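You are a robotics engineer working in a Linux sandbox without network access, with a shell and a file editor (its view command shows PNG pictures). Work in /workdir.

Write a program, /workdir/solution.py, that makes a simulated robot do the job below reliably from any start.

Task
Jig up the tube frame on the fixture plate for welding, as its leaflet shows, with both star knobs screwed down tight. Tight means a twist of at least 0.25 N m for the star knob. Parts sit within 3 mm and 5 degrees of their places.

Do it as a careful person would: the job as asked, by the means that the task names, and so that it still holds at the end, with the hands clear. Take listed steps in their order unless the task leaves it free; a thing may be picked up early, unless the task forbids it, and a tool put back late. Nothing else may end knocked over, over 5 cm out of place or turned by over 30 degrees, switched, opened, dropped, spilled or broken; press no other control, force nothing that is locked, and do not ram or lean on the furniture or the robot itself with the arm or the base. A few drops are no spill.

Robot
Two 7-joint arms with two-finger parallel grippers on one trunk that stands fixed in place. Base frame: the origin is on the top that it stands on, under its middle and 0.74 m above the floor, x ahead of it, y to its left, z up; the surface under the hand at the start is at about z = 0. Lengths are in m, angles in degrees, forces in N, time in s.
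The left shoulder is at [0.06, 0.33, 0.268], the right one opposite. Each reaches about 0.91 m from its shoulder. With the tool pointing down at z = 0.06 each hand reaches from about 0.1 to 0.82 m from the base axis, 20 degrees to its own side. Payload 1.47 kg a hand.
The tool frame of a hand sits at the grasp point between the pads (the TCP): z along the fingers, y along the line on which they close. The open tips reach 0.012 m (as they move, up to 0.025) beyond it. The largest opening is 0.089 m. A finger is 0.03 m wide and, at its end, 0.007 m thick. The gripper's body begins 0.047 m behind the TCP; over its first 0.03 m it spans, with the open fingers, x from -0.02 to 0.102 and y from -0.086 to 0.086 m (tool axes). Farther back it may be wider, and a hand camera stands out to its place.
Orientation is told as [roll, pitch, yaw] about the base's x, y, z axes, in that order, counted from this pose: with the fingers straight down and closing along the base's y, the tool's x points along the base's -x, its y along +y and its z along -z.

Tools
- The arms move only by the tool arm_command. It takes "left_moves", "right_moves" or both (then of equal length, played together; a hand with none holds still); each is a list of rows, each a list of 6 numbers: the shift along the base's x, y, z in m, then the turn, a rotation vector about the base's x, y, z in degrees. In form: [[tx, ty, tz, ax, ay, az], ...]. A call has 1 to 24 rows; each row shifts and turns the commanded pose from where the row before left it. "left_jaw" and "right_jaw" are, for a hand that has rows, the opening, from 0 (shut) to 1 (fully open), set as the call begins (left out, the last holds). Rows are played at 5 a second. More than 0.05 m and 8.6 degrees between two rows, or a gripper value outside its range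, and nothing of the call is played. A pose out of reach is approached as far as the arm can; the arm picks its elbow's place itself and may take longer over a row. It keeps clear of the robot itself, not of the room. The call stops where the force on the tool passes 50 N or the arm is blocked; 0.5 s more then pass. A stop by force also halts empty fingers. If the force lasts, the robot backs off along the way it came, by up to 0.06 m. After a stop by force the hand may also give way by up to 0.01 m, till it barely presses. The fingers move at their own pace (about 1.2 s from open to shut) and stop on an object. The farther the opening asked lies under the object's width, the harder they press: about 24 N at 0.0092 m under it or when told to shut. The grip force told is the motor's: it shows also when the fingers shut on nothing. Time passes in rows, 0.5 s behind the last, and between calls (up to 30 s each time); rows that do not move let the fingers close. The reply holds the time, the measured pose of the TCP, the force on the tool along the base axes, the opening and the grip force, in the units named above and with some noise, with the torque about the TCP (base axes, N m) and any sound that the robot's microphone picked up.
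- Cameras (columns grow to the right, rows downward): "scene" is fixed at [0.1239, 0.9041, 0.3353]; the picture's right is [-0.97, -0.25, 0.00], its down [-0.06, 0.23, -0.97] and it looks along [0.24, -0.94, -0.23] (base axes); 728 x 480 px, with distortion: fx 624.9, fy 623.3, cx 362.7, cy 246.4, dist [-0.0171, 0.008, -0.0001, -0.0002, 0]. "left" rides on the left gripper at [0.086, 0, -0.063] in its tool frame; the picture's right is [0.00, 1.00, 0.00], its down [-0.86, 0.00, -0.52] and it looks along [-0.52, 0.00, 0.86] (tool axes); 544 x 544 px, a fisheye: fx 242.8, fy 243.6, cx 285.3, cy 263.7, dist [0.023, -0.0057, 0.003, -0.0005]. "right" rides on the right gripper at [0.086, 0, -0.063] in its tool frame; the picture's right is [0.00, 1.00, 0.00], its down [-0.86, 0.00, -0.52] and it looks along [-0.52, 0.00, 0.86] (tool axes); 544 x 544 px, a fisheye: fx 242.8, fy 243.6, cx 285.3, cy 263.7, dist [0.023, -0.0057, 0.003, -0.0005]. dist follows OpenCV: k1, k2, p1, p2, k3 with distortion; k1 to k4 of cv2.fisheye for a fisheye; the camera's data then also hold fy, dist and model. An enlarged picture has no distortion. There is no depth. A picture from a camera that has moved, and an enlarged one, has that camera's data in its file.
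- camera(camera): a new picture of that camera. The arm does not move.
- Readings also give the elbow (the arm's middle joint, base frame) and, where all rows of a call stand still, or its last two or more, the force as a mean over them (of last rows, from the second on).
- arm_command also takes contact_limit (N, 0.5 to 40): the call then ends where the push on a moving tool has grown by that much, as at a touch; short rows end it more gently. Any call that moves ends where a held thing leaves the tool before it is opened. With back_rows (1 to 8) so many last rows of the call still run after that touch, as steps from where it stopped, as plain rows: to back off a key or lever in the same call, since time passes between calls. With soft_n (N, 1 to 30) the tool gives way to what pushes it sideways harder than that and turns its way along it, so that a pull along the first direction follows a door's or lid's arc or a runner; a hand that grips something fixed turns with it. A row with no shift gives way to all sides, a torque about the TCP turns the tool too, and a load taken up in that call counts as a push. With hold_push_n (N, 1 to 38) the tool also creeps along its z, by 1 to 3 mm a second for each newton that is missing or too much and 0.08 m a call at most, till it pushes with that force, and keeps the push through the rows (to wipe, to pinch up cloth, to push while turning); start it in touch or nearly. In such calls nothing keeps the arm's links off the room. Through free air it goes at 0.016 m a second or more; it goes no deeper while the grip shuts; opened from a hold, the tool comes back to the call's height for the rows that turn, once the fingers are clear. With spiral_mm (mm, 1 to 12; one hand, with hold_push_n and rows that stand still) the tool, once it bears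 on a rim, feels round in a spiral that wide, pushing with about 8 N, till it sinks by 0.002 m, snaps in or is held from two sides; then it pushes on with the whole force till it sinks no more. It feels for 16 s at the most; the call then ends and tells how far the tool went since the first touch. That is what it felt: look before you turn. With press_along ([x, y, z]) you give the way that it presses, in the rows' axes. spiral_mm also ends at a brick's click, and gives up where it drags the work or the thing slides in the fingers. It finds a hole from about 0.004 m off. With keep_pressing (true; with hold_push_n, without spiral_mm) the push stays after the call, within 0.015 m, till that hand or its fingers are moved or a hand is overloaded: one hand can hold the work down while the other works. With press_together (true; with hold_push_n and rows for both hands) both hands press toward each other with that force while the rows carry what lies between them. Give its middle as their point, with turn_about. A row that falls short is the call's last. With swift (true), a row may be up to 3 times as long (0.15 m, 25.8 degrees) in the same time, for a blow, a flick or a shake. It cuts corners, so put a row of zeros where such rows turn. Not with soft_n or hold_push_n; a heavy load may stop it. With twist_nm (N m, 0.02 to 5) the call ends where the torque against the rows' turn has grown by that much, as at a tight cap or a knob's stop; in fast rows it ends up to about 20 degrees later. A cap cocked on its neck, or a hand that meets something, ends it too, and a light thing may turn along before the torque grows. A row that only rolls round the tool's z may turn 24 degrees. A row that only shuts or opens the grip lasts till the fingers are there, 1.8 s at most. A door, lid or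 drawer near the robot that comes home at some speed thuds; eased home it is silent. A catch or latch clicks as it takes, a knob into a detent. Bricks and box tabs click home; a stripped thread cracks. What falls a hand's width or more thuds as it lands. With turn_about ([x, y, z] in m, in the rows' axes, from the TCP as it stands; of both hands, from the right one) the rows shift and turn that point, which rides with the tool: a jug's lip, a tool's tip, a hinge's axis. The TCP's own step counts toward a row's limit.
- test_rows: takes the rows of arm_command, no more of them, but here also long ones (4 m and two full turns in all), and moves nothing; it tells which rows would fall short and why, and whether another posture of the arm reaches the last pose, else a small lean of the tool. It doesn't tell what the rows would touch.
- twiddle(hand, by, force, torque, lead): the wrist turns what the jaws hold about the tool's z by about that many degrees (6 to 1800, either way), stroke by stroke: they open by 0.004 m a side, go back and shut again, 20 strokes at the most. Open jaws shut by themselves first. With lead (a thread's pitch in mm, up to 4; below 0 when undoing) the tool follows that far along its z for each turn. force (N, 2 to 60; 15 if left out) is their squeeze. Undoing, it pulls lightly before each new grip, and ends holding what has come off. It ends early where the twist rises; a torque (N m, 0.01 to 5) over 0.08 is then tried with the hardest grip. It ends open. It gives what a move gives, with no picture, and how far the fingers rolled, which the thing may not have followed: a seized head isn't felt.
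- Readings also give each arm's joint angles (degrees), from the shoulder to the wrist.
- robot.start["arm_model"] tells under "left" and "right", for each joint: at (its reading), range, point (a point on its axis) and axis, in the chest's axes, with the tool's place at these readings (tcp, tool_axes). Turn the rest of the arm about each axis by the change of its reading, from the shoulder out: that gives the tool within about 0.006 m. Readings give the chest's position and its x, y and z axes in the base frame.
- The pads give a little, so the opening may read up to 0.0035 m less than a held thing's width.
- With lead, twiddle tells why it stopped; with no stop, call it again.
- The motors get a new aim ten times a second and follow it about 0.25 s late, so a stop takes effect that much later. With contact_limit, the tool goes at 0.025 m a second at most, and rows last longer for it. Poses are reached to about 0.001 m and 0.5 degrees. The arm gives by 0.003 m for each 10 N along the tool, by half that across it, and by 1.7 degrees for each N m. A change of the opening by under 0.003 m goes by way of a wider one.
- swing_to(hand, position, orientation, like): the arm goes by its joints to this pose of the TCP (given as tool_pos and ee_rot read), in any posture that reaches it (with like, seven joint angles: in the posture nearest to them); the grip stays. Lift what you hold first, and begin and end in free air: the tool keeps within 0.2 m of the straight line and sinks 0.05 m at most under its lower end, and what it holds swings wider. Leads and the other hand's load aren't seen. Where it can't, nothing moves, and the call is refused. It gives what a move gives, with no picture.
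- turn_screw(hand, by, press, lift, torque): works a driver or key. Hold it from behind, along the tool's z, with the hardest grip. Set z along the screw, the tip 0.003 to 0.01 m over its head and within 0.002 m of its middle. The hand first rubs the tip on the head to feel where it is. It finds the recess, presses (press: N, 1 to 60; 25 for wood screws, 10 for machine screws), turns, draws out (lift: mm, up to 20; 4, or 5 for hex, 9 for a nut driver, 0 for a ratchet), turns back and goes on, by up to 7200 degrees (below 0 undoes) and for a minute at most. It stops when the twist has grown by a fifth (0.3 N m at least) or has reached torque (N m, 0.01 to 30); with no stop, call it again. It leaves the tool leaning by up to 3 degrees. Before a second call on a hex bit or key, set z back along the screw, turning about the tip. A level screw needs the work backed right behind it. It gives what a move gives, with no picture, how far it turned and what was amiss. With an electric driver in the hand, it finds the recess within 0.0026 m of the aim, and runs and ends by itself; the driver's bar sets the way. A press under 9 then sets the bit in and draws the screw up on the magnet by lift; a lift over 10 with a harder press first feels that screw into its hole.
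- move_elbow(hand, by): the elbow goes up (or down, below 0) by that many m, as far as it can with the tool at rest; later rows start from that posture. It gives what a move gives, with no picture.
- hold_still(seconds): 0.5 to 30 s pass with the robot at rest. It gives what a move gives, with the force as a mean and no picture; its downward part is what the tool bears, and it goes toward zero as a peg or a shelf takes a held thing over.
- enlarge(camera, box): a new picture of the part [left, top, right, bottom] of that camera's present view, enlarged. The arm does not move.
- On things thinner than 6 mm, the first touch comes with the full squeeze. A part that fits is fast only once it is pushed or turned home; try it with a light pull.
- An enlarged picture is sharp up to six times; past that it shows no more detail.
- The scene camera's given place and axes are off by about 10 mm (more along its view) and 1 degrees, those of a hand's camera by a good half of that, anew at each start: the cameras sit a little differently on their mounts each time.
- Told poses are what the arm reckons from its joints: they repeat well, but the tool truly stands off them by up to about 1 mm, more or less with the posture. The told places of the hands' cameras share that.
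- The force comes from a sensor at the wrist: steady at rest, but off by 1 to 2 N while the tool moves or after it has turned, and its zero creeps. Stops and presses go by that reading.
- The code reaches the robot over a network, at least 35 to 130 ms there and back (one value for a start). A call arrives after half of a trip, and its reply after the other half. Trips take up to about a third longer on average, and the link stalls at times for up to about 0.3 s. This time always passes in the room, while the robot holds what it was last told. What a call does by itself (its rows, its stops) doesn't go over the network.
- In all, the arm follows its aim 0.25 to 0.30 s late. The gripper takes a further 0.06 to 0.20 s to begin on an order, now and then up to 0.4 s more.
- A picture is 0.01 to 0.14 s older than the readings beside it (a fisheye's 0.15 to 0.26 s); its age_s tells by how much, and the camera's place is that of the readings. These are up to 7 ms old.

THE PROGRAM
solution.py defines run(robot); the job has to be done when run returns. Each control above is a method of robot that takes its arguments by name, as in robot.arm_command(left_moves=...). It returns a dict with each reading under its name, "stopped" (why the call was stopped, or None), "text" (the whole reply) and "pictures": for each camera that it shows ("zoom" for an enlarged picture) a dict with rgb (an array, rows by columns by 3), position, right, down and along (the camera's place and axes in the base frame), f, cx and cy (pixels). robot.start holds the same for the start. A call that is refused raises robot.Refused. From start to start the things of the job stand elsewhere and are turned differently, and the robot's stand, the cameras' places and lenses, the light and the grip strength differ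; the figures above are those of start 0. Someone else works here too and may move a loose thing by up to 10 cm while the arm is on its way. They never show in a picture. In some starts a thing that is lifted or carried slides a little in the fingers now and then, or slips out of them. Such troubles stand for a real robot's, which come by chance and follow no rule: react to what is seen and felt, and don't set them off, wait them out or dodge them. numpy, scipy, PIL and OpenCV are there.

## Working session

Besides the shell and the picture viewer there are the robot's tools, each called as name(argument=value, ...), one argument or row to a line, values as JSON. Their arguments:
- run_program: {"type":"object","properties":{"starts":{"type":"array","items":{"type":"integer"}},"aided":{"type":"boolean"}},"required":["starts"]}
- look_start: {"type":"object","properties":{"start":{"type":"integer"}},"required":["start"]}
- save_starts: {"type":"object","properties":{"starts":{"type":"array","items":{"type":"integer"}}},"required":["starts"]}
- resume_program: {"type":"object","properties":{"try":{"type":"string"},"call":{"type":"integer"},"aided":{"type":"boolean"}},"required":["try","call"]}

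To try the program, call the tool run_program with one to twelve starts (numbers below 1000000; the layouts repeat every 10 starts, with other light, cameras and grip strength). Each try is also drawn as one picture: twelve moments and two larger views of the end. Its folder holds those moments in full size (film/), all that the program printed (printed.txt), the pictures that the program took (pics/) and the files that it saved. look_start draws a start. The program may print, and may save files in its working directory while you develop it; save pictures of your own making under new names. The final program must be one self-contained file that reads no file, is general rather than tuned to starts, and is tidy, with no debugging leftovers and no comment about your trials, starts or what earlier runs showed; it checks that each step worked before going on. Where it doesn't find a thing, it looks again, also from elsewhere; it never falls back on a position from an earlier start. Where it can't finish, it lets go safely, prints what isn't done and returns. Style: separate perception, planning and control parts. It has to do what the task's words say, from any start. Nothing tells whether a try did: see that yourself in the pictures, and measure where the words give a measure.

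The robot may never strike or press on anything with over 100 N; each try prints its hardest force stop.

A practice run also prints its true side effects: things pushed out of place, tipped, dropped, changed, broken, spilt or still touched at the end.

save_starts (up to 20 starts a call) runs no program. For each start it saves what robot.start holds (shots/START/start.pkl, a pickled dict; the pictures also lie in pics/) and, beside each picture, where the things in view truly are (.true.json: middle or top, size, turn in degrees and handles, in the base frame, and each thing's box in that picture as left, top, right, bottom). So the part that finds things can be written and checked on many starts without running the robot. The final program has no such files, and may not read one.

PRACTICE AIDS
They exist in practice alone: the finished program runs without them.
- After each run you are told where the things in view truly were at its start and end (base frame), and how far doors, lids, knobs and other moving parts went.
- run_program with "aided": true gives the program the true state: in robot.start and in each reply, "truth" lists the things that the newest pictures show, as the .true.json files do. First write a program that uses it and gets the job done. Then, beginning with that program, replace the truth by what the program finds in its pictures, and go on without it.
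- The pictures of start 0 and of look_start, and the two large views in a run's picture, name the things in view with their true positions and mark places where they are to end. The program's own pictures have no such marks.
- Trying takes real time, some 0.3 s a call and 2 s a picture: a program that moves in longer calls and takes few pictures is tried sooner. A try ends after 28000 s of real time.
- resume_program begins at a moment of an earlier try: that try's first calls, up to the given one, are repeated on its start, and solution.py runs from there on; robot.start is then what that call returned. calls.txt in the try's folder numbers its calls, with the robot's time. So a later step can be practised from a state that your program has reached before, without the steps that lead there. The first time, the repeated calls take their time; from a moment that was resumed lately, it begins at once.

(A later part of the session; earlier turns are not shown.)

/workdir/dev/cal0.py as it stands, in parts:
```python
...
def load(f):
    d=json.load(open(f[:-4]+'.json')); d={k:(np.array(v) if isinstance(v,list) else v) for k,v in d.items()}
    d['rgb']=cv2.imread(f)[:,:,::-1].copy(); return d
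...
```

```bash
cd /workdir && ls -la . src dev runs && cat src/a_model.py
```

```text
.:
total 36
drwxr-xr-x  8 agent agent 4096 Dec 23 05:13 .
drwxr-xr-x 22 root  root  4096 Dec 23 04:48 ..
drwxr-xr-x  2 agent agent 4096 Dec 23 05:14 dev
drwxr-xr-x  2 agent agent 4096 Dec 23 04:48 pics
drwxr-xr-x  8 agent agent 4096 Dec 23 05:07 runs
drwxr-xr-x 12 agent agent 4096 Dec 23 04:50 shots
-rw-r--r--  1 agent agent 2814 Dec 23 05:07 solution.py
drwxr-xr-x  2 agent agent 4096 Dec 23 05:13 src
drwxr-xr-x  3 agent agent 4096 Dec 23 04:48 start0

dev:
total 17988
drwxr-xr-x 2 agent agent    4096 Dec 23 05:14 .
drwxr-xr-x 8 agent agent    4096 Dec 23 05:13 ..
-rw-r--r-- 1 agent agent   22186 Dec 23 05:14 _all.py
-rw-r--r-- 1 agent agent 3207079 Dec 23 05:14 a.png
-rw-r--r-- 1 agent agent 1958928 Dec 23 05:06 b.png
-rw-r--r-- 1 agent agent    4290 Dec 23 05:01 cal0.py
-rw-r--r-- 1 agent agent    1375 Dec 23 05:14 common.py
-rw-r--r-- 1 agent agent     457 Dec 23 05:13 errs5.pkl
-rw-r--r-- 1 agent agent 3068683 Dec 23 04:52 leaf.png
-rw-r--r-- 1 agent agent    1084 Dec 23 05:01 meas.py
-rw-r--r-- 1 agent agent    1956 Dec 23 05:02 meas2.py
-rw-r--r-- 1 agent agent    1557 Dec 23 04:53 mini.py
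-rw-r--r-- 1 agent agent     816 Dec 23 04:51 sheet.py
-rw-r--r-- 1 agent agent 3266525 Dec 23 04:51 sheet_left.png
-rw-r--r-- 1 agent agent 3233659 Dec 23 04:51 sheet_right.png
-rw-r--r-- 1 agent agent 3591136 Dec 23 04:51 sheet_scene.png
-rw-r--r-- 1 agent agent    1704 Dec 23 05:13 t1.py
-rw-r--r-- 1 agent agent     766 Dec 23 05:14 t2.py
-rw-r--r-- 1 agent agent     625 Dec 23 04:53 tile.py
-rw-r--r-- 1 agent agent     288 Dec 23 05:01 x5.npy

runs:
total 32
drwxr-xr-x 8 agent agent 4096 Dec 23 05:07 .
drwxr-xr-x 8 agent agent 4096 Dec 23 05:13 ..
drwxr-xr-x 3 agent agent 4096 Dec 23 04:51 002_start1
drwxr-xr-x 4 agent agent 4096 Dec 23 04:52 003_start0
drwxr-xr-x 4 agent agent 4096 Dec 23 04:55 004_start0
drwxr-xr-x 4 agent agent 4096 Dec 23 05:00 005_start0
drwxr-xr-x 4 agent agent 4096 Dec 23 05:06 006_start0
drwxr-xr-x 4 agent agent 4096 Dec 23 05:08 007_start0

src:
total 32
drwxr-xr-x 2 agent agent  4096 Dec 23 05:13 .
drwxr-xr-x 8 agent agent  4096 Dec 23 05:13 ..
-rw-r--r-- 1 agent agent  7818 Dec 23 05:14 a_model.py
-rw-r--r-- 1 agent agent 14368 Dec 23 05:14 b_perception.py
"""Jig up the tube frame on the fixture plate, in the order of its leaflet.

Lengths are in metres and angles in degrees. A "pose" is a 4 x 4 matrix; a hand's
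"stance" is [x, y, z, roll, pitch, yaw] with the yaw counted on past a full turn.
"""
import itertools
from dataclasses import dataclass, field

import cv2
import numpy as np
from scipy.optimize import least_squares
from scipy.spatial.transform import Rotation

# ======================================================================================
# Geometry
# ======================================================================================

UP = np.array([0.0, 0.0, 1.0])
FINGERS_DOWN = np.diag([-1.0, 1.0, -1.0, 1.0])


def make_pose(x=0.0, y=0.0, z=0.0, roll=0.0, pitch=0.0, yaw=0.0):
    pose = np.eye(4)
    pose[:3, :3] = Rotation.from_euler("xyz", [roll, pitch, yaw], degrees=True).as_matrix()
    pose[:3, 3] = x, y, z
    return pose


def small_pose(step):
    """The pose of a shift (m) and a rotation vector (rad)."""
    pose = np.eye(4)
    pose[:3, :3] = cv2.Rodrigues(np.asarray(step[3:6], float))[0]
    pose[:3, 3] = step[:3]
    return pose


def apply(pose, points):
    return np.asarray(points) @ pose[:3, :3].T + pose[:3, 3]


def inverse(pose):
    return np.linalg.inv(pose)


def wrap(angle, period=360.0):
    return (angle + period / 2) % period - period / 2


def yaw_of(pose):
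    return np.degrees(np.arctan2(pose[1, 0], pose[0, 0]))


def tilt_of(pose):
    return np.degrees(np.arccos(np.clip(pose[2, 2], -1, 1)))


def tool_pose(stance):
    return make_pose(*stance) @ FINGERS_DOWN


def stance_of(pose, near_yaw):
    angles = Rotation.from_matrix((pose @ FINGERS_DOWN)[:3, :3]).as_euler("xyz", degrees=True)
    angles[2] = near_yaw + wrap(angles[2] - near_yaw)
    return np.r_[pose[:3, 3], angles]


def raised(stance, by):
    return stance + np.r_[0, 0, by, 0, 0, 0]


def circle(radius, corners=32):
    angles = np.arange(corners) * 2 * np.pi / corners
    return radius * np.c_[np.cos(angles), np.sin(angles)]


def rectangle(length, width):
    return np.array([[-1, -1], [1, -1], [1, 1], [-1, 1]]) * [length / 2, width / 2]


def walk_outline(outline, spacing):
    """Points along an anticlockwise outline, with the outward normal and the side's number there.

    An outline of many corners counts as having four sides.
    """
    points, normals, sides = [], [], []
    for side, (a, b) in enumerate(zip(outline, np.roll(outline, -1, axis=0))):
        length = np.linalg.norm(b - a)
        count = max(1, round(length / spacing))
        points += [a + (b - a) * (k + 0.5) / count for k in range(count)]
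        normals += [(b - a)[::-1] * [1, -1] / length] * count
        sides += [side if len(outline) < 8 else 4 * side // len(outline)] * count
    return np.array(points), np.array(normals), np.array(sides)


def rim(outline, z, spacing, on_top, side=None):
    """Edge samples of a level outline: rows of point, tangent, normal of the face that shows it, side.

    A side of -1 marks an edge that may help a fit but need not be found.
    """
    points, normals, sides = walk_outline(outline, spacing)
    zero = np.zeros(len(points))
    faces = np.tile(UP, (len(points), 1)) if on_top else np.c_[normals, zero]
    return np.c_[points, zero + z, -normals[:, 1], normals[:, 0], zero, faces, sides if side is None else zero + side]


# ======================================================================================
# The kit: its parts, and their places as the leaflet shows them
# ======================================================================================


@dataclass(eq=False)
class Kind:
    """A kind of part. Its origin is the middle of its top face; jaws close along its y."""
    name: str
    outline: np.ndarray      # of the body, seen from above
    height: float            # of the body
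    turns: int               # how many turns about z look alike; 0 for a round part
    colour: str
    bore: float = 0.0        # radius of the hole through its middle
    shank: float = 0.0       # length of the shank under the body
    face: np.ndarray = None  # the outline that stands out on top, if not the body's
    edges: np.ndarray = field(init=False)

    def __post_init__(self):
        spacing = 0.004 if self.radius > 0.05 else 0.002
        if self.face is None:
            self.face = self.outline
        rims = [rim(self.face, 0, spacing, True), rim(self.outline, -self.height, spacing, False, -1)]
        if self.bore:
            rims.append(rim(circle(self.bore, 20), 0, spacing, True, 8))
        if self.shank:
            rims.append(rim(circle(SHANK_RADIUS - 0.001, 20), -self.length, spacing, False, -1))
            rims.append(rim(self.outline, -0.0025, spacing, True, 8))
        self.edges = np.vstack(rims)

    @property
    def radius(self):
        return np.linalg.norm(self.outline, axis=1).max()

    @property
    def width(self):
        return np.ptp(self.outline[:, 1])

    @property
    def length(self):
        """From its top to its lowest point."""
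        return self.height + self.shank


def mitred(length):
    half = length / 2
    return np.array([[-half, -0.01], [half, -0.01], [half - 0.02, 0.01], [0.02 - half, 0.01]])


def star(tip, valley, lobes):
    return circle(1.0, 2 * lobes) * np.tile([tip, valley], lobes)[:, None]


SHANK_RADIUS = 0.0078
PIN = Kind("stop pin", circle(0.0125), 0.025, 0, "yellow", shank=0.020, face=circle(0.008))
LONG_TUBE = Kind("long tube", mitred(0.223), 0.020, 1, "steel")
SHORT_TUBE = Kind("short tube", mitred(0.173), 0.020, 1, "steel")
GUSSET = Kind("corner gusset", np.array([[-31.1, -15.9], [31.1, -15.9], [36, -11], [9.1, 15.9],
                                         [-9.1, 15.9], [-36, -11]]) / 1000, 0.008, 1, "steel")
BAR = Kind("clamp bar", rectangle(0.172, 0.025), 0.012, 2, "red", bore=0.0055)
WASHER = Kind("clamp washer", circle(0.012), 0.004, 0, "steel", bore=0.0055)
KNOB = Kind("star knob", star(0.0198, 0.0163, 7), 0.020, 7, "black", bore=0.005)
KINDS = (PIN, LONG_TUBE, SHORT_TUBE, GUSSET, BAR, WASHER, KNOB)

# The plate's origin is the middle of its top face; its y runs through both studs.
PLATE_OUTLINE = rectangle(0.25, 0.30)
PLATE_HEIGHT = 0.034
HOLES = np.array([[x, y, 0] for x in np.linspace(-0.1, 0.1, 5) for y in np.linspace(-0.125, 0.125, 6)])
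HOLE_RADIUS = 0.008
RINGS = np.array([[0, 0.125], [0.1, 0.075], [-0.1, 0.075], [0.1, -0.075], [-0.1, -0.075], [0, -0.125]])
RING_RADIUS = 0.015
STUDS = np.array([[0, 0.05], [0, -0.05]])
STUD_HEIGHT = 0.045
THREAD_PITCH_MM = 1.5
PLATE_EDGES = np.vstack([rim(circle(HOLE_RADIUS, 16) + hole[:2], 0, 1, True, 0) for hole in HOLES]
                        + [rim(circle(RING_RADIUS, 32) + ring, 0, 1, True, 0) for ring in RINGS])


def finger_reach(opening):
    """How far the finger tips stand beyond the TCP; the fingers swing on links."""
    return np.sqrt(0.055 ** 2 - (opening / 2 - 0.009) ** 2) - 0.030


def hand_boxes(opening):
    """The gripper as boxes (low corner, high corner) in its tool frame."""
    tip, pad = finger_reach(opening), opening / 2
    finger = [((-0.0155, pad, tip - 0.043), (0.0155, pad + 0.007, tip)),
              ((-0.008, pad + 0.007, tip - 0.043), (0.008, pad + 0.013, tip - 0.008)),
              ((-0.015, pad, tip - 0.055), (0.015, pad + 0.020, tip - 0.043)),
              ((-0.015, pad, tip - 0.070), (0.015, pad + 0.034, tip - 0.055)),
              ((-0.015, 0.0, -0.090), (0.015, pad + 0.047, tip - 0.070))]
    mirrored = [((a[0], -b[1], a[2]), (b[0], -a[1], b[2])) for a, b in finger]
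    body = [((-0.028, -0.052, -0.150), (0.028, 0.052, -0.047))]
    return np.array(finger + mirrored + body)


CAMERA_BOXES = np.array([((0.060, -0.020, -0.110), (0.105, 0.020, -0.047)),
                         ((-0.060, -0.020, -0.150), (-0.028, 0.020, -0.075))])
```

```bash
cd /workdir && cat src/b_perception.py
```

```text
# ======================================================================================
# Perception
# ======================================================================================

LENS_HALF_ANGLE = 63.0


def camera_pose(picture):
    axes = np.array([picture["right"], picture["down"], picture["along"]], float).T
    pose = np.eye(4)
    pose[:3, :3] = Rotation.from_matrix(axes).as_matrix()
    pose[:3, 3] = picture["position"]
    return pose


def to_pixels(lens, points):
    """Project points given in the camera's frame."""
    x, y, z = points[..., 0], points[..., 1], points[..., 2]
    if lens.get("model") == "fisheye":
        off_axis = np.hypot(x, y) + 1e-12
        angle = np.arctan2(off_axis, z)
        scale = angle * np.polyval([*lens["dist"][::-1], 1.0], angle ** 2) / off_axis
    else:
        scale = 1 / np.maximum(z, 1e-6)
    return np.stack([lens["cx"] - 0.5 + lens["f"] * scale * x,
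                     lens["cy"] - 0.5 + lens.get("fy", lens["f"]) * scale * y], -1)


class View:
    """A picture from a hand's camera, with the places of camera and tool."""

    def __init__(self, picture, camera, tool, opening):
        self.lens = {key: value for key, value in picture.items() if key != "rgb"}
        self.image = np.asarray(picture["rgb"], np.float32)
        self.camera, self.tool, self.opening = camera, tool, opening
        smooth = cv2.GaussianBlur(self.image, (0, 0), 0.8)
        slopes = np.linalg.norm(np.gradient(smooth, axis=0), axis=2)[self.image.max(2) > 25]
        self.faint_edge = max(2.0, 2.5 * float(np.percentile(slopes, 40)))

    def project(self, points):
        return to_pixels(self.lens, apply(inverse(self.camera), points))

    def colours(self, pixels):
        pixels = pixels.astype(np.float32)
        return cv2.remap(self.image, pixels[..., 0], pixels[..., 1], cv2.INTER_CUBIC,
                         borderMode=cv2.BORDER_REPLICATE)

    def shows(self, points):
        """Which points lie in the picture and not behind the hand."""
        local = apply(inverse(self.camera), points)
        pixels = to_pixels(self.lens, local)
        rows, columns = self.image.shape[:2]
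        inside = np.all((pixels > 3) & (pixels < [columns - 4, rows - 4]), axis=-1)
        inside &= local[..., 2] > np.linalg.norm(local, axis=-1) * np.cos(np.radians(LENS_HALF_ANGLE))
        into_tool = inverse(self.tool)
        eye = apply(into_tool, self.camera[:3, 3])
        per_ray = 1 / (apply(into_tool, points) - eye + 1e-12)
        for low, high in hand_boxes(self.opening):
            a, b = (low - 0.001 - eye) * per_ray, (high + 0.001 - eye) * per_ray
            enter, leave = np.minimum(a, b).max(-1), np.maximum(a, b).min(-1)
            inside &= ~((enter < leave) & (enter < 1) & (leave > 0))
        return inside

    def from_above(self, centre, reach, z, cell):
        """The level plane at z as a map (rows along y, columns along x): points, colours, validity."""
        steps = np.arange(-round(reach / cell), round(reach / cell) + 1) * cell
        x, y = np.meshgrid(centre[0] + steps, centre[1] + steps)
        points = np.stack([x, y, np.full_like(x, z)], -1)
        coarse = self.shows(points[::3, ::3]).astype(np.uint8)
        valid = cv2.resize(cv2.erode(coarse, np.ones((3, 3))), x.shape, interpolation=cv2.INTER_NEAREST)
        return points, self.colours(self.project(points)), valid > 0

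    def pixels_per_metre(self, point):
        return self.lens["f"] / np.linalg.norm(point - self.camera[:3, 3])


def measure_edges(view, edges, pose, window):
    """Find the picture's edge near each visible edge sample, within `window` pixels.

    Returns the samples, the pixels found, the edges' normals and their strengths.
    """
    points = apply(pose, edges[:, :3])
    to_eye = view.camera[:3, 3] - points
    facing = np.sum(edges[:, 6:9] @ pose[:3, :3].T * to_eye, 1) / np.linalg.norm(to_eye, axis=1)
    keep = (facing > 0.2) & view.shows(points)
    edges, points = edges[keep], points[keep]
    if not len(points):
        return edges, np.zeros((0, 2)), np.zeros((0, 2)), np.zeros(0)
    pixels = view.project(points)
    along = view.project(points + 1e-4 * edges[:, 3:6] @ pose[:3, :3].T) - pixels
    along /= np.linalg.norm(along, axis=1, keepdims=True) + 1e-12
    across = along[:, ::-1] * [1, -1]
    offsets = np.arange(-np.ceil(window) - 2, np.ceil(window) + 2.1, 0.5)
    line = pixels[:, None] + offsets[:, None] * across[:, None]
    profile = sum(view.colours(line + shift * along[:, None]) for shift in (-1, 0, 1)) / 3
    profile = cv2.GaussianBlur(profile, (7, 1), 1.2, borderType=cv2.BORDER_REPLICATE)
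    slope = np.linalg.norm(np.gradient(profile, 0.5, axis=1), axis=2)
    before, here, after = slope[:, :-2], slope[:, 1:-1], slope[:, 2:]
    offsets = offsets[1:-1]
    merit = np.sqrt(here) * np.exp(-(offsets / window) ** 2) * ((here >= before) & (here >= after))
    best = (np.arange(len(points)), merit.argmax(1))
    bend = np.minimum(before[best] - 2 * here[best] + after[best], -1e-6)
    offset = offsets[best[1]] + 0.5 * np.clip((before[best] - after[best]) / (2 * bend), -1, 1)
    return edges, pixels + offset[:, None] * across, across, here[best] * (merit[best] > 0)


@dataclass
class Fit:
    pose: np.ndarray
    support: float = 0.0  # mean share of each side that the pictures bear out
    weakest: float = 0.0  # that share for the worst side
    sides: float = 0.0    # share of the sides that are in view
    views: int = 0        # pictures that bear most of it out

    @property
    def sound(self):
        return self.support > 0.8 and self.weakest > 0.45 and self.sides > 0.7


def fit_edges(views, edges, pose, freedom, slack=0.003):
    """Move a model from `pose`, at most about `slack` off, onto the pictures' edges.

    `freedom` is the spread allowed in each of the model's own shifts (m) and turns (degrees).
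    """
    spread = np.r_[freedom[:3], np.radians(freedom[3:])]
    step = np.zeros(6)

    def misses(step, found):
        moved = pose @ small_pose(step * spread)
        return np.concatenate([np.sum((view.project(apply(moved, samples[:, :3])) - pixels) * normals, 1)
                               for view, (samples, pixels, normals, _) in zip(views, found)])

    for narrowing in (1.0, 0.7, 0.45, 0.25, 0.1, 0.0, 0.0):
        moved = pose @ small_pose(step * spread)
        scales = [view.pixels_per_metre(moved[:3, 3]) for view in views]
        floors = [max(1.0, 0.0004 * scale) for scale in scales]
        windows = [max(1.8 * floor, narrowing * slack * scale) for floor, scale in zip(floors, scales)]
        found = [measure_edges(view, edges, moved, window) for view, window in zip(views, windows)]
        counts = [len(each[0]) for each in found]
        sides = np.concatenate([each[0][:, 9] for each in found])
        if np.sum(sides >= 0) < 8:
            return Fit(moved)
        clear = np.concatenate([each[3] / view.faint_edge for view, each in zip(views, found)])
        trust = np.clip(clear / 2, 0, 1) ** 2 * np.where(sides < 0, 0.3, 1.0)
        soft = np.repeat(windows, counts) / 3.5
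        miss = misses(step, found)
        slopes = np.stack([(misses(step + 1e-3 * unit, found) - miss) / 1e-3 for unit in np.eye(6)], 1)
        change = np.zeros(6)
        for _ in range(4):
            weight = trust / (soft ** 2 + (miss + slopes @ change) ** 2)
            change = np.linalg.solve(slopes.T * weight @ slopes + np.eye(6), -slopes.T @ (weight * miss) - step)
        step = step + change
    borne_out = (np.abs(miss + slopes @ change) < np.repeat(floors, counts)) & (clear > 1)
    all_sides = np.unique(edges[edges[:, 9] >= 0, 9])
    shares = [borne_out[sides == side].mean() for side in all_sides if np.sum(sides == side) > 2] or [0.0]
    owners = np.repeat(np.arange(len(views)), counts)
    agreeing = sum(np.sum(borne_out & (owners == k) & (sides >= 0)) > 0.5 * np.sum(edges[:, 9] >= 0)
                   for k in range(len(views)))
    return Fit(pose @ small_pose(step * spread), np.mean(shares), min(shares), len(shares) / len(all_sides), agreeing)


def is_colour(name, colours):
    red, green, blue = np.moveaxis(colours, -1, 0) + 1
    if name == "steel":
        return (blue > 0.78 * red) & (blue > 70) & (green < 1.25 * red)
    if name == "red":
        return green < 0.55 * red
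    if name == "yellow":
        return (blue < 0.58 * green) & (green > 0.7 * red)
    return (blue > 0.75 * red) & (green < 1.2 * red) & (green < 100)


def match_outlines(view, outlines, colour, yaws, centre, reach, z, cell, most):
    """Level poses at which the outlines run along edges and enclose the colour, best first."""
    points, colours, valid = view.from_above(centre, reach, z, cell)
    along_y, along_x = np.gradient(cv2.GaussianBlur(colours, (0, 0), 0.7), axis=(0, 1))
    xx, yy, xy = np.sum(along_x ** 2, 2), np.sum(along_y ** 2, 2), np.sum(along_x * along_y, 2)
    maps = [cv2.GaussianBlur(part * valid / (xx + yy + 16), (0, 0), 0.7) for part in (xx - yy, 2 * xy)]
    maps.append(np.float32(is_colour(colour, colours) & valid))
    spots, normals, sides = (np.concatenate(part) for part in zip(*(walk_outline(o, 1.5 * cell) for o in outlines)))
    weights = np.bincount(sides)[sides] ** -0.6
    weights /= weights.sum()
    inner = (spots - 0.003 * normals)[::2]
    margin, size = int(np.linalg.norm(spots, axis=1).max() / cell) + 3, len(valid)
    maps = [np.pad(each, margin) for each in maps]

    def gather(image, places, factors):
        total = np.zeros((size, size), np.float32)
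        for (i, j), factor in zip(np.rint(places / cell).astype(int) + margin, factors):
            cv2.scaleAdd(image[j:j + size, i:i + size], factor, total, dst=total)
        return total

    best, best_yaw = np.zeros((size, size), np.float32), np.zeros((size, size))
    for yaw in yaws:
        turn = make_pose(yaw=yaw)[:2, :2].T
        twice = 2 * (np.arctan2(normals[:, 1], normals[:, 0]) + np.radians(yaw))
        score = gather(maps[0], spots @ turn, weights * np.cos(twice))
        score += gather(maps[1], spots @ turn, weights * np.sin(twice))
        score *= gather(maps[2], inner @ turn, np.full(len(inner), 1 / len(inner)))
        best_yaw[score > best] = yaw
        best = np.maximum(best, score)
    poses = []
    while len(poses) < most and best.max() > 0.25:
        j, i = np.unravel_index(best.argmax(), best.shape)
        poses.append(make_pose(*points[j, i], yaw=best_yaw[j, i]))
        covered = np.float32(0.7 * spots @ poses[-1][:2, :2].T / cell + [i, j])
        cv2.fillConvexPoly(best, np.rint(cv2.convexHull(covered)).astype(np.int32), 0)
    return poses


def find_plate(view, near=None):
    """The plate's pose in one picture, by its rings and holes, or None."""
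    centre, reach, yaws = (0.35, 0.0), 0.45, np.arange(-90, 90, 2.0)
    if near is not None:
        centre, reach, yaws = near[:2, 3], 0.2, yaw_of(near) + np.arange(-4, 4.1, 1.0)
    rings = [circle(RING_RADIUS, 16) + ring for ring in RINGS]
    for pose in match_outlines(view, rings, "yellow", yaws, centre, reach, PLATE_HEIGHT, 0.004, 3):
        for slack in (0.008, 0.003):
            fit = fit_edges([view], PLATE_EDGES, pose, (0.02, 0.02, 0.02, 3, 3, 5), slack)
            pose = fit.pose
        if fit.support > 0.6 and fit.views:
            return pose
    return None


def calibrate(views, plates):
    """From several views of the plate: the camera's true pose in its told one, and the plate's."""
    holes = [apply(plate, HOLES) for plate in plates]
    shown = [view.shows(points) for view, points in zip(views, holes)]
    pixels = [view.project(points[keep]) for view, points, keep in zip(views, holes, shown)]

    def misses(guess):
        error, plate = small_pose(guess[:6]), make_pose(*guess[6:9], yaw=np.degrees(guess[9]))
        return np.concatenate([
            (to_pixels(view.lens, apply(inverse(view.camera @ error) @ plate, HOLES[keep])) - seen).ravel()
            for view, keep, seen in zip(views, shown, pixels)])

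    guess = np.r_[np.zeros(6), plates[0][:3, 3], np.radians(yaw_of(plates[0]))]
    result = least_squares(misses, guess, x_scale=0.001)
    plate = make_pose(*result.x[6:9], yaw=np.degrees(result.x[9]))
    return small_pose(result.x[:6]), plate, np.sqrt(np.mean(result.fun ** 2))


def has_colour(view, kind, pose):
    """Whether the top face at this pose has the kind's colour."""
    points, normals, _ = walk_outline(kind.face, 0.003)
    points = apply(pose, np.c_[points - 0.003 * normals, np.zeros(len(points))])
    points = points[view.shows(points)]
    return len(points) > 0 and is_colour(kind.colour, view.colours(view.project(points)[None])).mean() > 0.6


LEVEL = (0.01, 0.01, 0.0002, 0.01, 0.01, 10)
ANY_HEIGHT = (0.01, 0.01, 0.01, 0.01, 0.01, 10)


def along_sight(view, pose, z):
    """The pose moved along the camera's line of sight to the height z."""
    eye, moved = view.camera[:3, 3], pose.copy()
    moved[:3, 3] = eye + (pose[:3, 3] - eye) * (z - eye[2]) / (pose[2, 3] - eye[2])
    return moved


def propose_parts(view, kind, centre, reach, z, most):
    """Rough poses of upright parts of a kind with their tops near the height z."""
    cell = 0.003 if kind.radius > 0.05 else 0.0015
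    yaws = np.arange(0, 360 / kind.turns, np.degrees(1.5 * cell / kind.radius)) if kind.turns else [0.0]
    return match_outlines(view, [kind.face], kind.colour, yaws, centre, reach, z, cell, most)


def find_parts(views, kind, centre, reach, floors):
    """Upright parts of a kind within `reach` of `centre`; two views or more fix their heights."""
    found = []
    for view, floor in itertools.product(views, floors):
        for rough in propose_parts(view, kind, centre, reach, floor + kind.height, 8):
            if any(np.linalg.norm(along_sight(view, rough, f.pose[2, 3])[:2, 3] - f.pose[:2, 3]) < 0.012 for f in found):
                continue
            first = fit_edges([view], kind.edges, rough, ANY_HEIGHT, 0.004)
            if first.support < 0.7:
                continue
            for shift in (0, 0.006, -0.006, 0.012, -0.012):
                fit = fit_edges(views, kind.edges, along_sight(view, first.pose, rough[2, 3] + shift), ANY_HEIGHT)
                if fit.sound and fit.views > 1 and has_colour(view, kind, fit.pose):
                    found.append(fit)
                    break
    return found
```

```bash
cd /workdir && cat dev/common.py dev/t2.py dev/mini.py dev/tile.py; cat solution.py
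```

```text
import sys, json, pickle, glob, time, os
src=''.join(open(f).read() for f in sorted(glob.glob('/workdir/src/[a-y]_*.py')))
exec(compile(src,'/workdir/dev/_all.py','exec'))
open('/workdir/dev/_all.py','w').write(src)
def loadpic(f):
    d=json.load(open(f[:-4]+'.json')); d={k:(np.array(v) if isinstance(v,list) else v) for k,v in d.items()}
    d['rgb']=cv2.imread(f)[:,:,::-1].copy(); return d
def mount_of(s,h):
    d=pickle.load(open(f'/workdir/shots/{s%10}/start.pkl','rb'))
    return inverse(tool_pose(np.r_[d[h+'_tool_pos'],d[h+'_ee_rot']]))@camera_pose(d['pictures'][h])
def mkview(p,mount,err=np.eye(4),opening=0.0887):
    c=camera_pose(p); return View(p,c@err,c@inverse(mount),opening)
def draw(view,items,scale=2):
    im=cv2.resize(view.image[:,:,::-1].clip(0,255).astype(np.uint8),None,fx=scale,fy=scale,interpolation=cv2.INTER_CUBIC)
    for edges,pose,col in items:
        pts,_,_,_=measure_edges(view,edges,pose,2)
        if len(pts):
            for u in view.project(apply(pose,pts[:,:3])):
                cv2.circle(im,tuple(np.rint(((u+0.5)*scale-0.5)*8).astype(int).tolist()),8,col,-1,cv2.LINE_AA,3)
    return im
def P(pose):
    return np.round(pose[:3,3]*1e3,2).tolist(), round(float(yaw_of(pose)),2), round(float(tilt_of(pose)),2)
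def F(ft): return (*P(ft.pose),'sup %.2f weak %.2f sides %.2f views %d'%(ft.support,ft.weakest,ft.sides,ft.views))
exec(open('/workdir/dev/common.py').read())
D='runs/005_start0/pics/'
errs=pickle.load(open('dev/errs5.pkl','rb'))
out=[]
for h,fs,kinds,c in (('left',['045_left','041_left','048_left'],[(LONG_TUBE,0),(SHORT_TUBE,0),(KNOB,0)],(0.33,0.28)),('right',['000_right','084_right'],[(PIN,0.026),(GUSSET,0.008),(WASHER,0.008),(BAR,0)],(0.35,-0.25))):
    vs=[mkview(loadpic(D+f+'.png'),mount_of(0,h),errs[h]) for f in fs]; items=[]
    for k,z in kinds:
        t=time.time(); fs=find_parts(vs,k,c,0.25,[z]); print(k.name,round(time.time()-t,2))
        for ft in fs:
            print('   ',F(ft))
            items.append((k.edges,ft.pose,(0,255,0)))
    out+= [draw(v,items,1.5) for v in vs[:2]]
cv2.imwrite('dev/a.png',np.vstack([np.hstack(out[:2]),np.hstack(out[2:])]))
import numpy as np, cv2, pickle, time
from scipy.spatial.transform import Rotation as Rot
R0=np.diag([-1.,1,-1])
def rot(rpy): return Rot.from_euler('xyz',rpy,degrees=True).as_matrix()@R0
def project(p,P):
    P=np.atleast_2d(P)-p['position']
    c=P@np.array([p['right'],p['down'],p['along']]).T
    if p.get('model')=='fisheye':
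        r=np.hypot(c[:,0],c[:,1])+1e-12; th=np.arctan2(r,c[:,2]); k=p['dist']
        d=th*(1+k[0]*th**2+k[1]*th**4+k[2]*th**6+k[3]*th**8)
        return np.c_[p['cx']+p['f']*d*c[:,0]/r,p['cy']+p['fy']*d*c[:,1]/r]
    return np.c_[p['cx']+p['f']*c[:,0]/c[:,2],p['cy']+p.get('fy',p['f'])*c[:,1]/c[:,2]]
class Bot:
    def __init__(s,robot):
        s.r=robot; s.last=robot.start
        s.p={h:np.array(robot.start[h+'_tool_pos']) for h in('left','right')}
        s.R={h:rot(robot.start[h+'_ee_rot']) for h in('left','right')}
    def go(s,h,p,rpy=(0,0,0),step=0.04,**kw):
        p=np.array(p,float); R=rot(rpy)
        d=p-s.p[h]; w=Rot.from_matrix(R@s.R[h].T).as_rotvec(degrees=True)
        n=int(max(1,np.ceil(np.linalg.norm(d)/step),np.ceil(np.linalg.norm(w)/8)))
        rows=[list(d/n)+list(w/n)]*n+[[0]*6]*2
        for i in range(0,len(rows),24):
            s.last=s.r.arm_command(**{h+'_moves':rows[i:i+24]},**kw)
        s.p[h]=p; s.R[h]=R
        print(h,p,rpy,'->',s.last[h+'_tool_pos'],s.last[h+'_ee_rot'],s.last['stopped'],s.last['t'])
        return s.last
    def zoom(s,h,pic,P,half):
        u,v=project(pic,P)[0]
        return s.r.enlarge(camera=h,box=[int(u-half),int(v-half),int(u+half),int(v+half)])
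import cv2,glob,sys,numpy as np,os
def tile(fs,out,n=3,sz=544):
    ims=[]
    for f in fs:
        im=cv2.imread(f); s=sz/max(im.shape[:2]); im=cv2.resize(im,None,fx=s,fy=s,interpolation=cv2.INTER_AREA if s<1 else cv2.INTER_CUBIC)
        c=np.zeros((sz,sz,3),np.uint8); c[:im.shape[0],:im.shape[1]]=im[:sz,:sz]
        cv2.putText(c,os.path.basename(f)[:-4],(5,20),0,0.6,(0,255,255),2); ims.append(c)
    while len(ims)%n: ims.append(ims[0]*0)
    cv2.imwrite(out,np.vstack([np.hstack(ims[i:i+n]) for i in range(0,len(ims),n)]))
if __name__=='__main__':
    tile(sys.argv[4:],sys.argv[1],int(sys.argv[2]),int(sys.argv[3]))
import numpy as np, cv2, pickle, time
from scipy.spatial.transform import Rotation as Rot
R0=np.diag([-1.,1,-1])
def rot(rpy): return Rot.from_euler('xyz',rpy,degrees=True).as_matrix()@R0
def project(p,P):
    P=np.atleast_2d(P)-p['position']
    c=P@np.array([p['right'],p['down'],p['along']]).T
    if p.get('model')=='fisheye':
        r=np.hypot(c[:,0],c[:,1])+1e-12; th=np.arctan2(r,c[:,2]); k=p['dist']
        d=th*(1+k[0]*th**2+k[1]*th**4+k[2]*th**6+k[3]*th**8)
        return np.c_[p['cx']+p['f']*d*c[:,0]/r,p['cy']+p['fy']*d*c[:,1]/r]
    return np.c_[p['cx']+p['f']*c[:,0]/c[:,2],p['cy']+p.get('fy',p['f'])*c[:,1]/c[:,2]]
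class Bot:
    def __init__(s,robot):
        s.r=robot; s.last=robot.start
        s.p={h:np.array(robot.start[h+'_tool_pos']) for h in('left','right')}
        s.R={h:rot(robot.start[h+'_ee_rot']) for h in('left','right')}
    def go(s,h,p,rpy=(0,0,0),step=0.04,**kw):
        p=np.array(p,float); R=rot(rpy)
        d=p-s.p[h]; w=Rot.from_matrix(R@s.R[h].T).as_rotvec(degrees=True)
        n=int(max(1,np.ceil(np.linalg.norm(d)/step),np.ceil(np.linalg.norm(w)/8)))
        rows=[list(d/n)+list(w/n)]*n+[[0]*6]*2
        for i in range(0,len(rows),24):
            s.last=s.r.arm_command(**{h+'_moves':rows[i:i+24]},**kw)
        s.p[h]=p; s.R[h]=R
        print(h,p,rpy,'->',s.last[h+'_tool_pos'],s.last[h+'_ee_rot'],s.last['stopped'],s.last['t'])
        return s.last
    def zoom(s,h,pic,P,half):
        u,v=project(pic,P)[0]
        return s.r.enlarge(camera=h,box=[int(u-half),int(v-half),int(u+half),int(v+half)])
def run(robot):
    b=Bot(robot)
    def table(h,pts,yaws):
        print(h,yaws)
        for p in pts:
            out=[]
            for y in yaws:
                d=np.array([p[0],p[1],0.16])-b.p[h]
                r=robot.test_rows(**{h+'_moves':[list(d)+[0,0,y],[0,0,p[2]-0.16,0,0,0]]})
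                k=r.get(h+' hand would fall short')
                if k is None: out.append('ok'); last=r['text']
                else: out.append(k[:5].replace('row ','r')+('B' if 'body' in k else 'J' if 'joint' in k else '?')+k.split('short by ')[1][:5])
            print(p,out)
        print(last)
    b.go('left',[0.35,0.38,0.25]); b.go('right',[0.35,-0.15,0.16])
    table('right',[(0.227,-0.294,0.055),(0.227,-0.242,0.055),(0.227,-0.19,0.055),(0.279,-0.294,0.055),(0.334,-0.272,0.037),(0.5,-0.29,0.027),(0.227,-0.058,0.06),(0.227,0.19,0.06),(0.427,0.19,0.06),(0.327,0.24,0.06)],[45,0,-45,-90,-135,-180,-225,-270])
    b.go('right',[0.35,-0.38,0.25]); b.go('left',[0.35,0.15,0.16])
    table('left',[(0.165,0.463,0.027),(0.2,0.463,0.027),(0.191,0.193,0.027),(0.214,0.306,0.027),(0.248,0.311,0.027),(0.28,0.311,0.027),(0.258,0.366,0.027),(0.5,0.3,0.027),(0.25,0.017,0.06),(0.327,-0.085,0.06),(0.327,0.117,0.06),(0.327,0.217,0.06)],[-45,0,90,135,180,225,270])
```

View /workdir/start0/pics/000_scene.png

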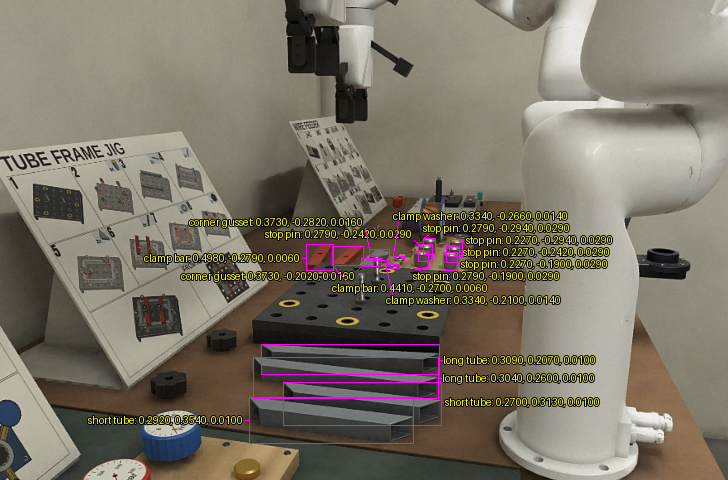

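```bash
cd /workdir && ls runs/005_start0/pics | head -100 | tr '\n' ' '; python3 dev/tile.py dev/a.png 3 544 start0/pics/000_left.png start0/pics/000_right.png runs/005_start0/pics/045_left.png runs/005_start0/pics/041_left.png runs/005_start0/pics/048_left.png runs/005_start0/pics/084_right.png; cat dev/t1.py; for s in 0 1 2 3 4 5 6 7 8 9; do python3 - <<EOF
import json,glob,pickle
d=pickle.load(open('/workdir/shots/$s/start.pkl','rb'))
print($s,d['left_tool_pos'],d['left_ee_rot'],d['right_tool_pos'],d['right_ee_rot'])
EOF
done; ls shots/0 shots/0/pics
```

```text
000_left.json 000_left.png 000_right.json 000_right.png 000_scene.json 000_scene.png 005_left.json 005_left.png 008_left.json 008_left.png 012_left.json 012_left.png 016_left.json 016_left.png 019_left.json 019_left.png 023_left.json 023_left.png 024_zoom.json 024_zoom.png 027_left.json 027_left.png 028_zoom.json 028_zoom.png 032_left.json 032_left.png 033_zoom.json 033_zoom.png 037_left.json 037_left.png 038_zoom.json 038_zoom.png 041_left.json 041_left.png 045_left.json 045_left.png 048_left.json 048_left.png 052_right.json 052_right.png 056_right.json 056_right.png 059_right.json 059_right.png 063_right.json 063_right.png 067_right.json 067_right.png 070_right.json 070_right.png 074_right.json 074_right.png 075_zoom.json 075_zoom.png 076_zoom.json 076_zoom.png 079_right.json 079_right.png 080_zoom.json 080_zoom.png 084_right.json 084_right.png 085_zoom.json 085_zoom.png 088_right.json 088_right.png 089_zoom.json 089_zoom.png 093_right.json 093_right.png 094_zoom.json 094_zoom.png exec(open('/workdir/dev/common.py').read())
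D='runs/005_start0/pics/'
errs={}
for h,ids in (('left',(5,8,12,16,19,23)),('right',(52,56,59,63,67,70))):
    m=mount_of(0,h)
    vs=[mkview(loadpic(D+'%03d_%s.png'%(i,h)),m) for i in ids]
    t=time.time(); p0=find_plate(vs[0]); print(P(p0),time.time()-t, vs[0].faint_edge)
    t=time.time(); ps=[find_plate(v,p0) for v in vs]; print(time.time()-t)
    for sub in ([0,1,2,3,4,5],[4,1,2],[0,3,2],[4,3,2],[4,1,2,3]):
        e,pl,rms=calibrate([vs[i] for i in sub],[ps[i] for i in sub]); print(sub,P(e),P(pl),rms)
        if len(sub)==6: errs[h]=e; plate=pl
    if h=='left':
        for f in ('023_left','024_zoom','028_zoom','027_left'):
            v=mkview(loadpic(D+f+'.png'),m,errs[h]); ft=fit_edges([v],PLATE_EDGES,plate,(0.01,0.01,1e-6,1e-3,1e-3,1e-3)); print(f,P(ft.pose),ft.support)
pickle.dump(errs,open('dev/errs5.pkl','wb'))
out=[]
for h,f,kinds,c in (('left','045_left',[(LONG_TUBE,0),(SHORT_TUBE,0),(KNOB,0)],(0.33,0.28)),('left','041_left',[(LONG_TUBE,0),(SHORT_TUBE,0),(KNOB,0)],(0.33,0.28)),('right','074_right',[(PIN,0.026),(GUSSET,0.012),(WASHER,0.012),(BAR,0)],(0.35,-0.25)),('right','079_right',[(PIN,0.026),(GUSSET,0.012),(WASHER,0.012),(BAR,0)],(0.35,-0.25))):
    v=mkview(loadpic(D+f+'.png'),mount_of(0,h),errs[h]); items=[]
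    for k,z in kinds:
        t=time.time(); fs=find_parts(v,k,c,0.22,z); print(f,k.name,round(time.time()-t,2))
        for ft in fs:
            print('   ',P(ft.pose),round(ft.score,2),round(ft.support,2),round(ft.seen,2))
            if ft.support>0.7: items.append((k.edges,ft.pose,(0,255,0)))
    out.append(draw(v,items,1.7))
cv2.imwrite('dev/a.png',np.vstack([np.hstack(out[:2]),np.hstack(out[2:])]))
0 [0.3645, 0.1428, 0.3621] [0.1, 0.0, 0.0] [0.4115, -0.2117, 0.2904] [0.0, 0.0, 0.1]
1 [0.362, 0.1487, 0.3523] [0.0, 0.1, 0.0] [0.411, -0.2117, 0.308] [-0.1, 0.1, 0.1]
2 [0.3698, 0.1295, 0.3201] [0.0, 0.0, 0.1] [0.3505, -0.175, 0.3742] [0.0, 0.0, 0.0]
3 [0.3661, 0.1383, 0.3654] [-0.1, 0.0, 0.0] [0.3688, -0.1325, 0.3047] [0.1, 0.0, 0.1]
4 [0.3646, 0.1421, 0.3251] [0.0, 0.0, 0.0] [0.4107, -0.2135, 0.2923] [-0.1, -0.2, 0.2]
5 [0.3338, 0.2041, 0.3755] [0.1, 0.1, 0.0] [0.382, -0.0855, 0.3064] [0.0, 0.0, 0.0]
6 [0.3746, 0.1135, 0.3675] [0.0, 0.0, 0.0] [0.3559, -0.1645, 0.3417] [0.0, 0.2, -0.1]
7 [0.3736, 0.1178, 0.3728] [0.0, 0.0, 0.1] [0.3661, -0.1386, 0.3473] [0.0, 0.0, 0.0]
8 [0.4271, 0.18, 0.3084] [0.0, -0.1, 0.1] [0.409, -0.2181, 0.3233] [-0.1, -0.1, 0.1]
9 [0.3723, 0.1203, 0.3061] [0.0, -0.1, -0.1] [0.3526, -0.1701, 0.3725] [0.0, -0.1, 0.0]
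shots/0:
pics
start.pkl

shots/0/pics:
000_left.json
000_left.png
000_left.true.json
000_right.json
000_right.png
000_right.true.json
000_scene.json
000_scene.png
000_scene.true.json
```

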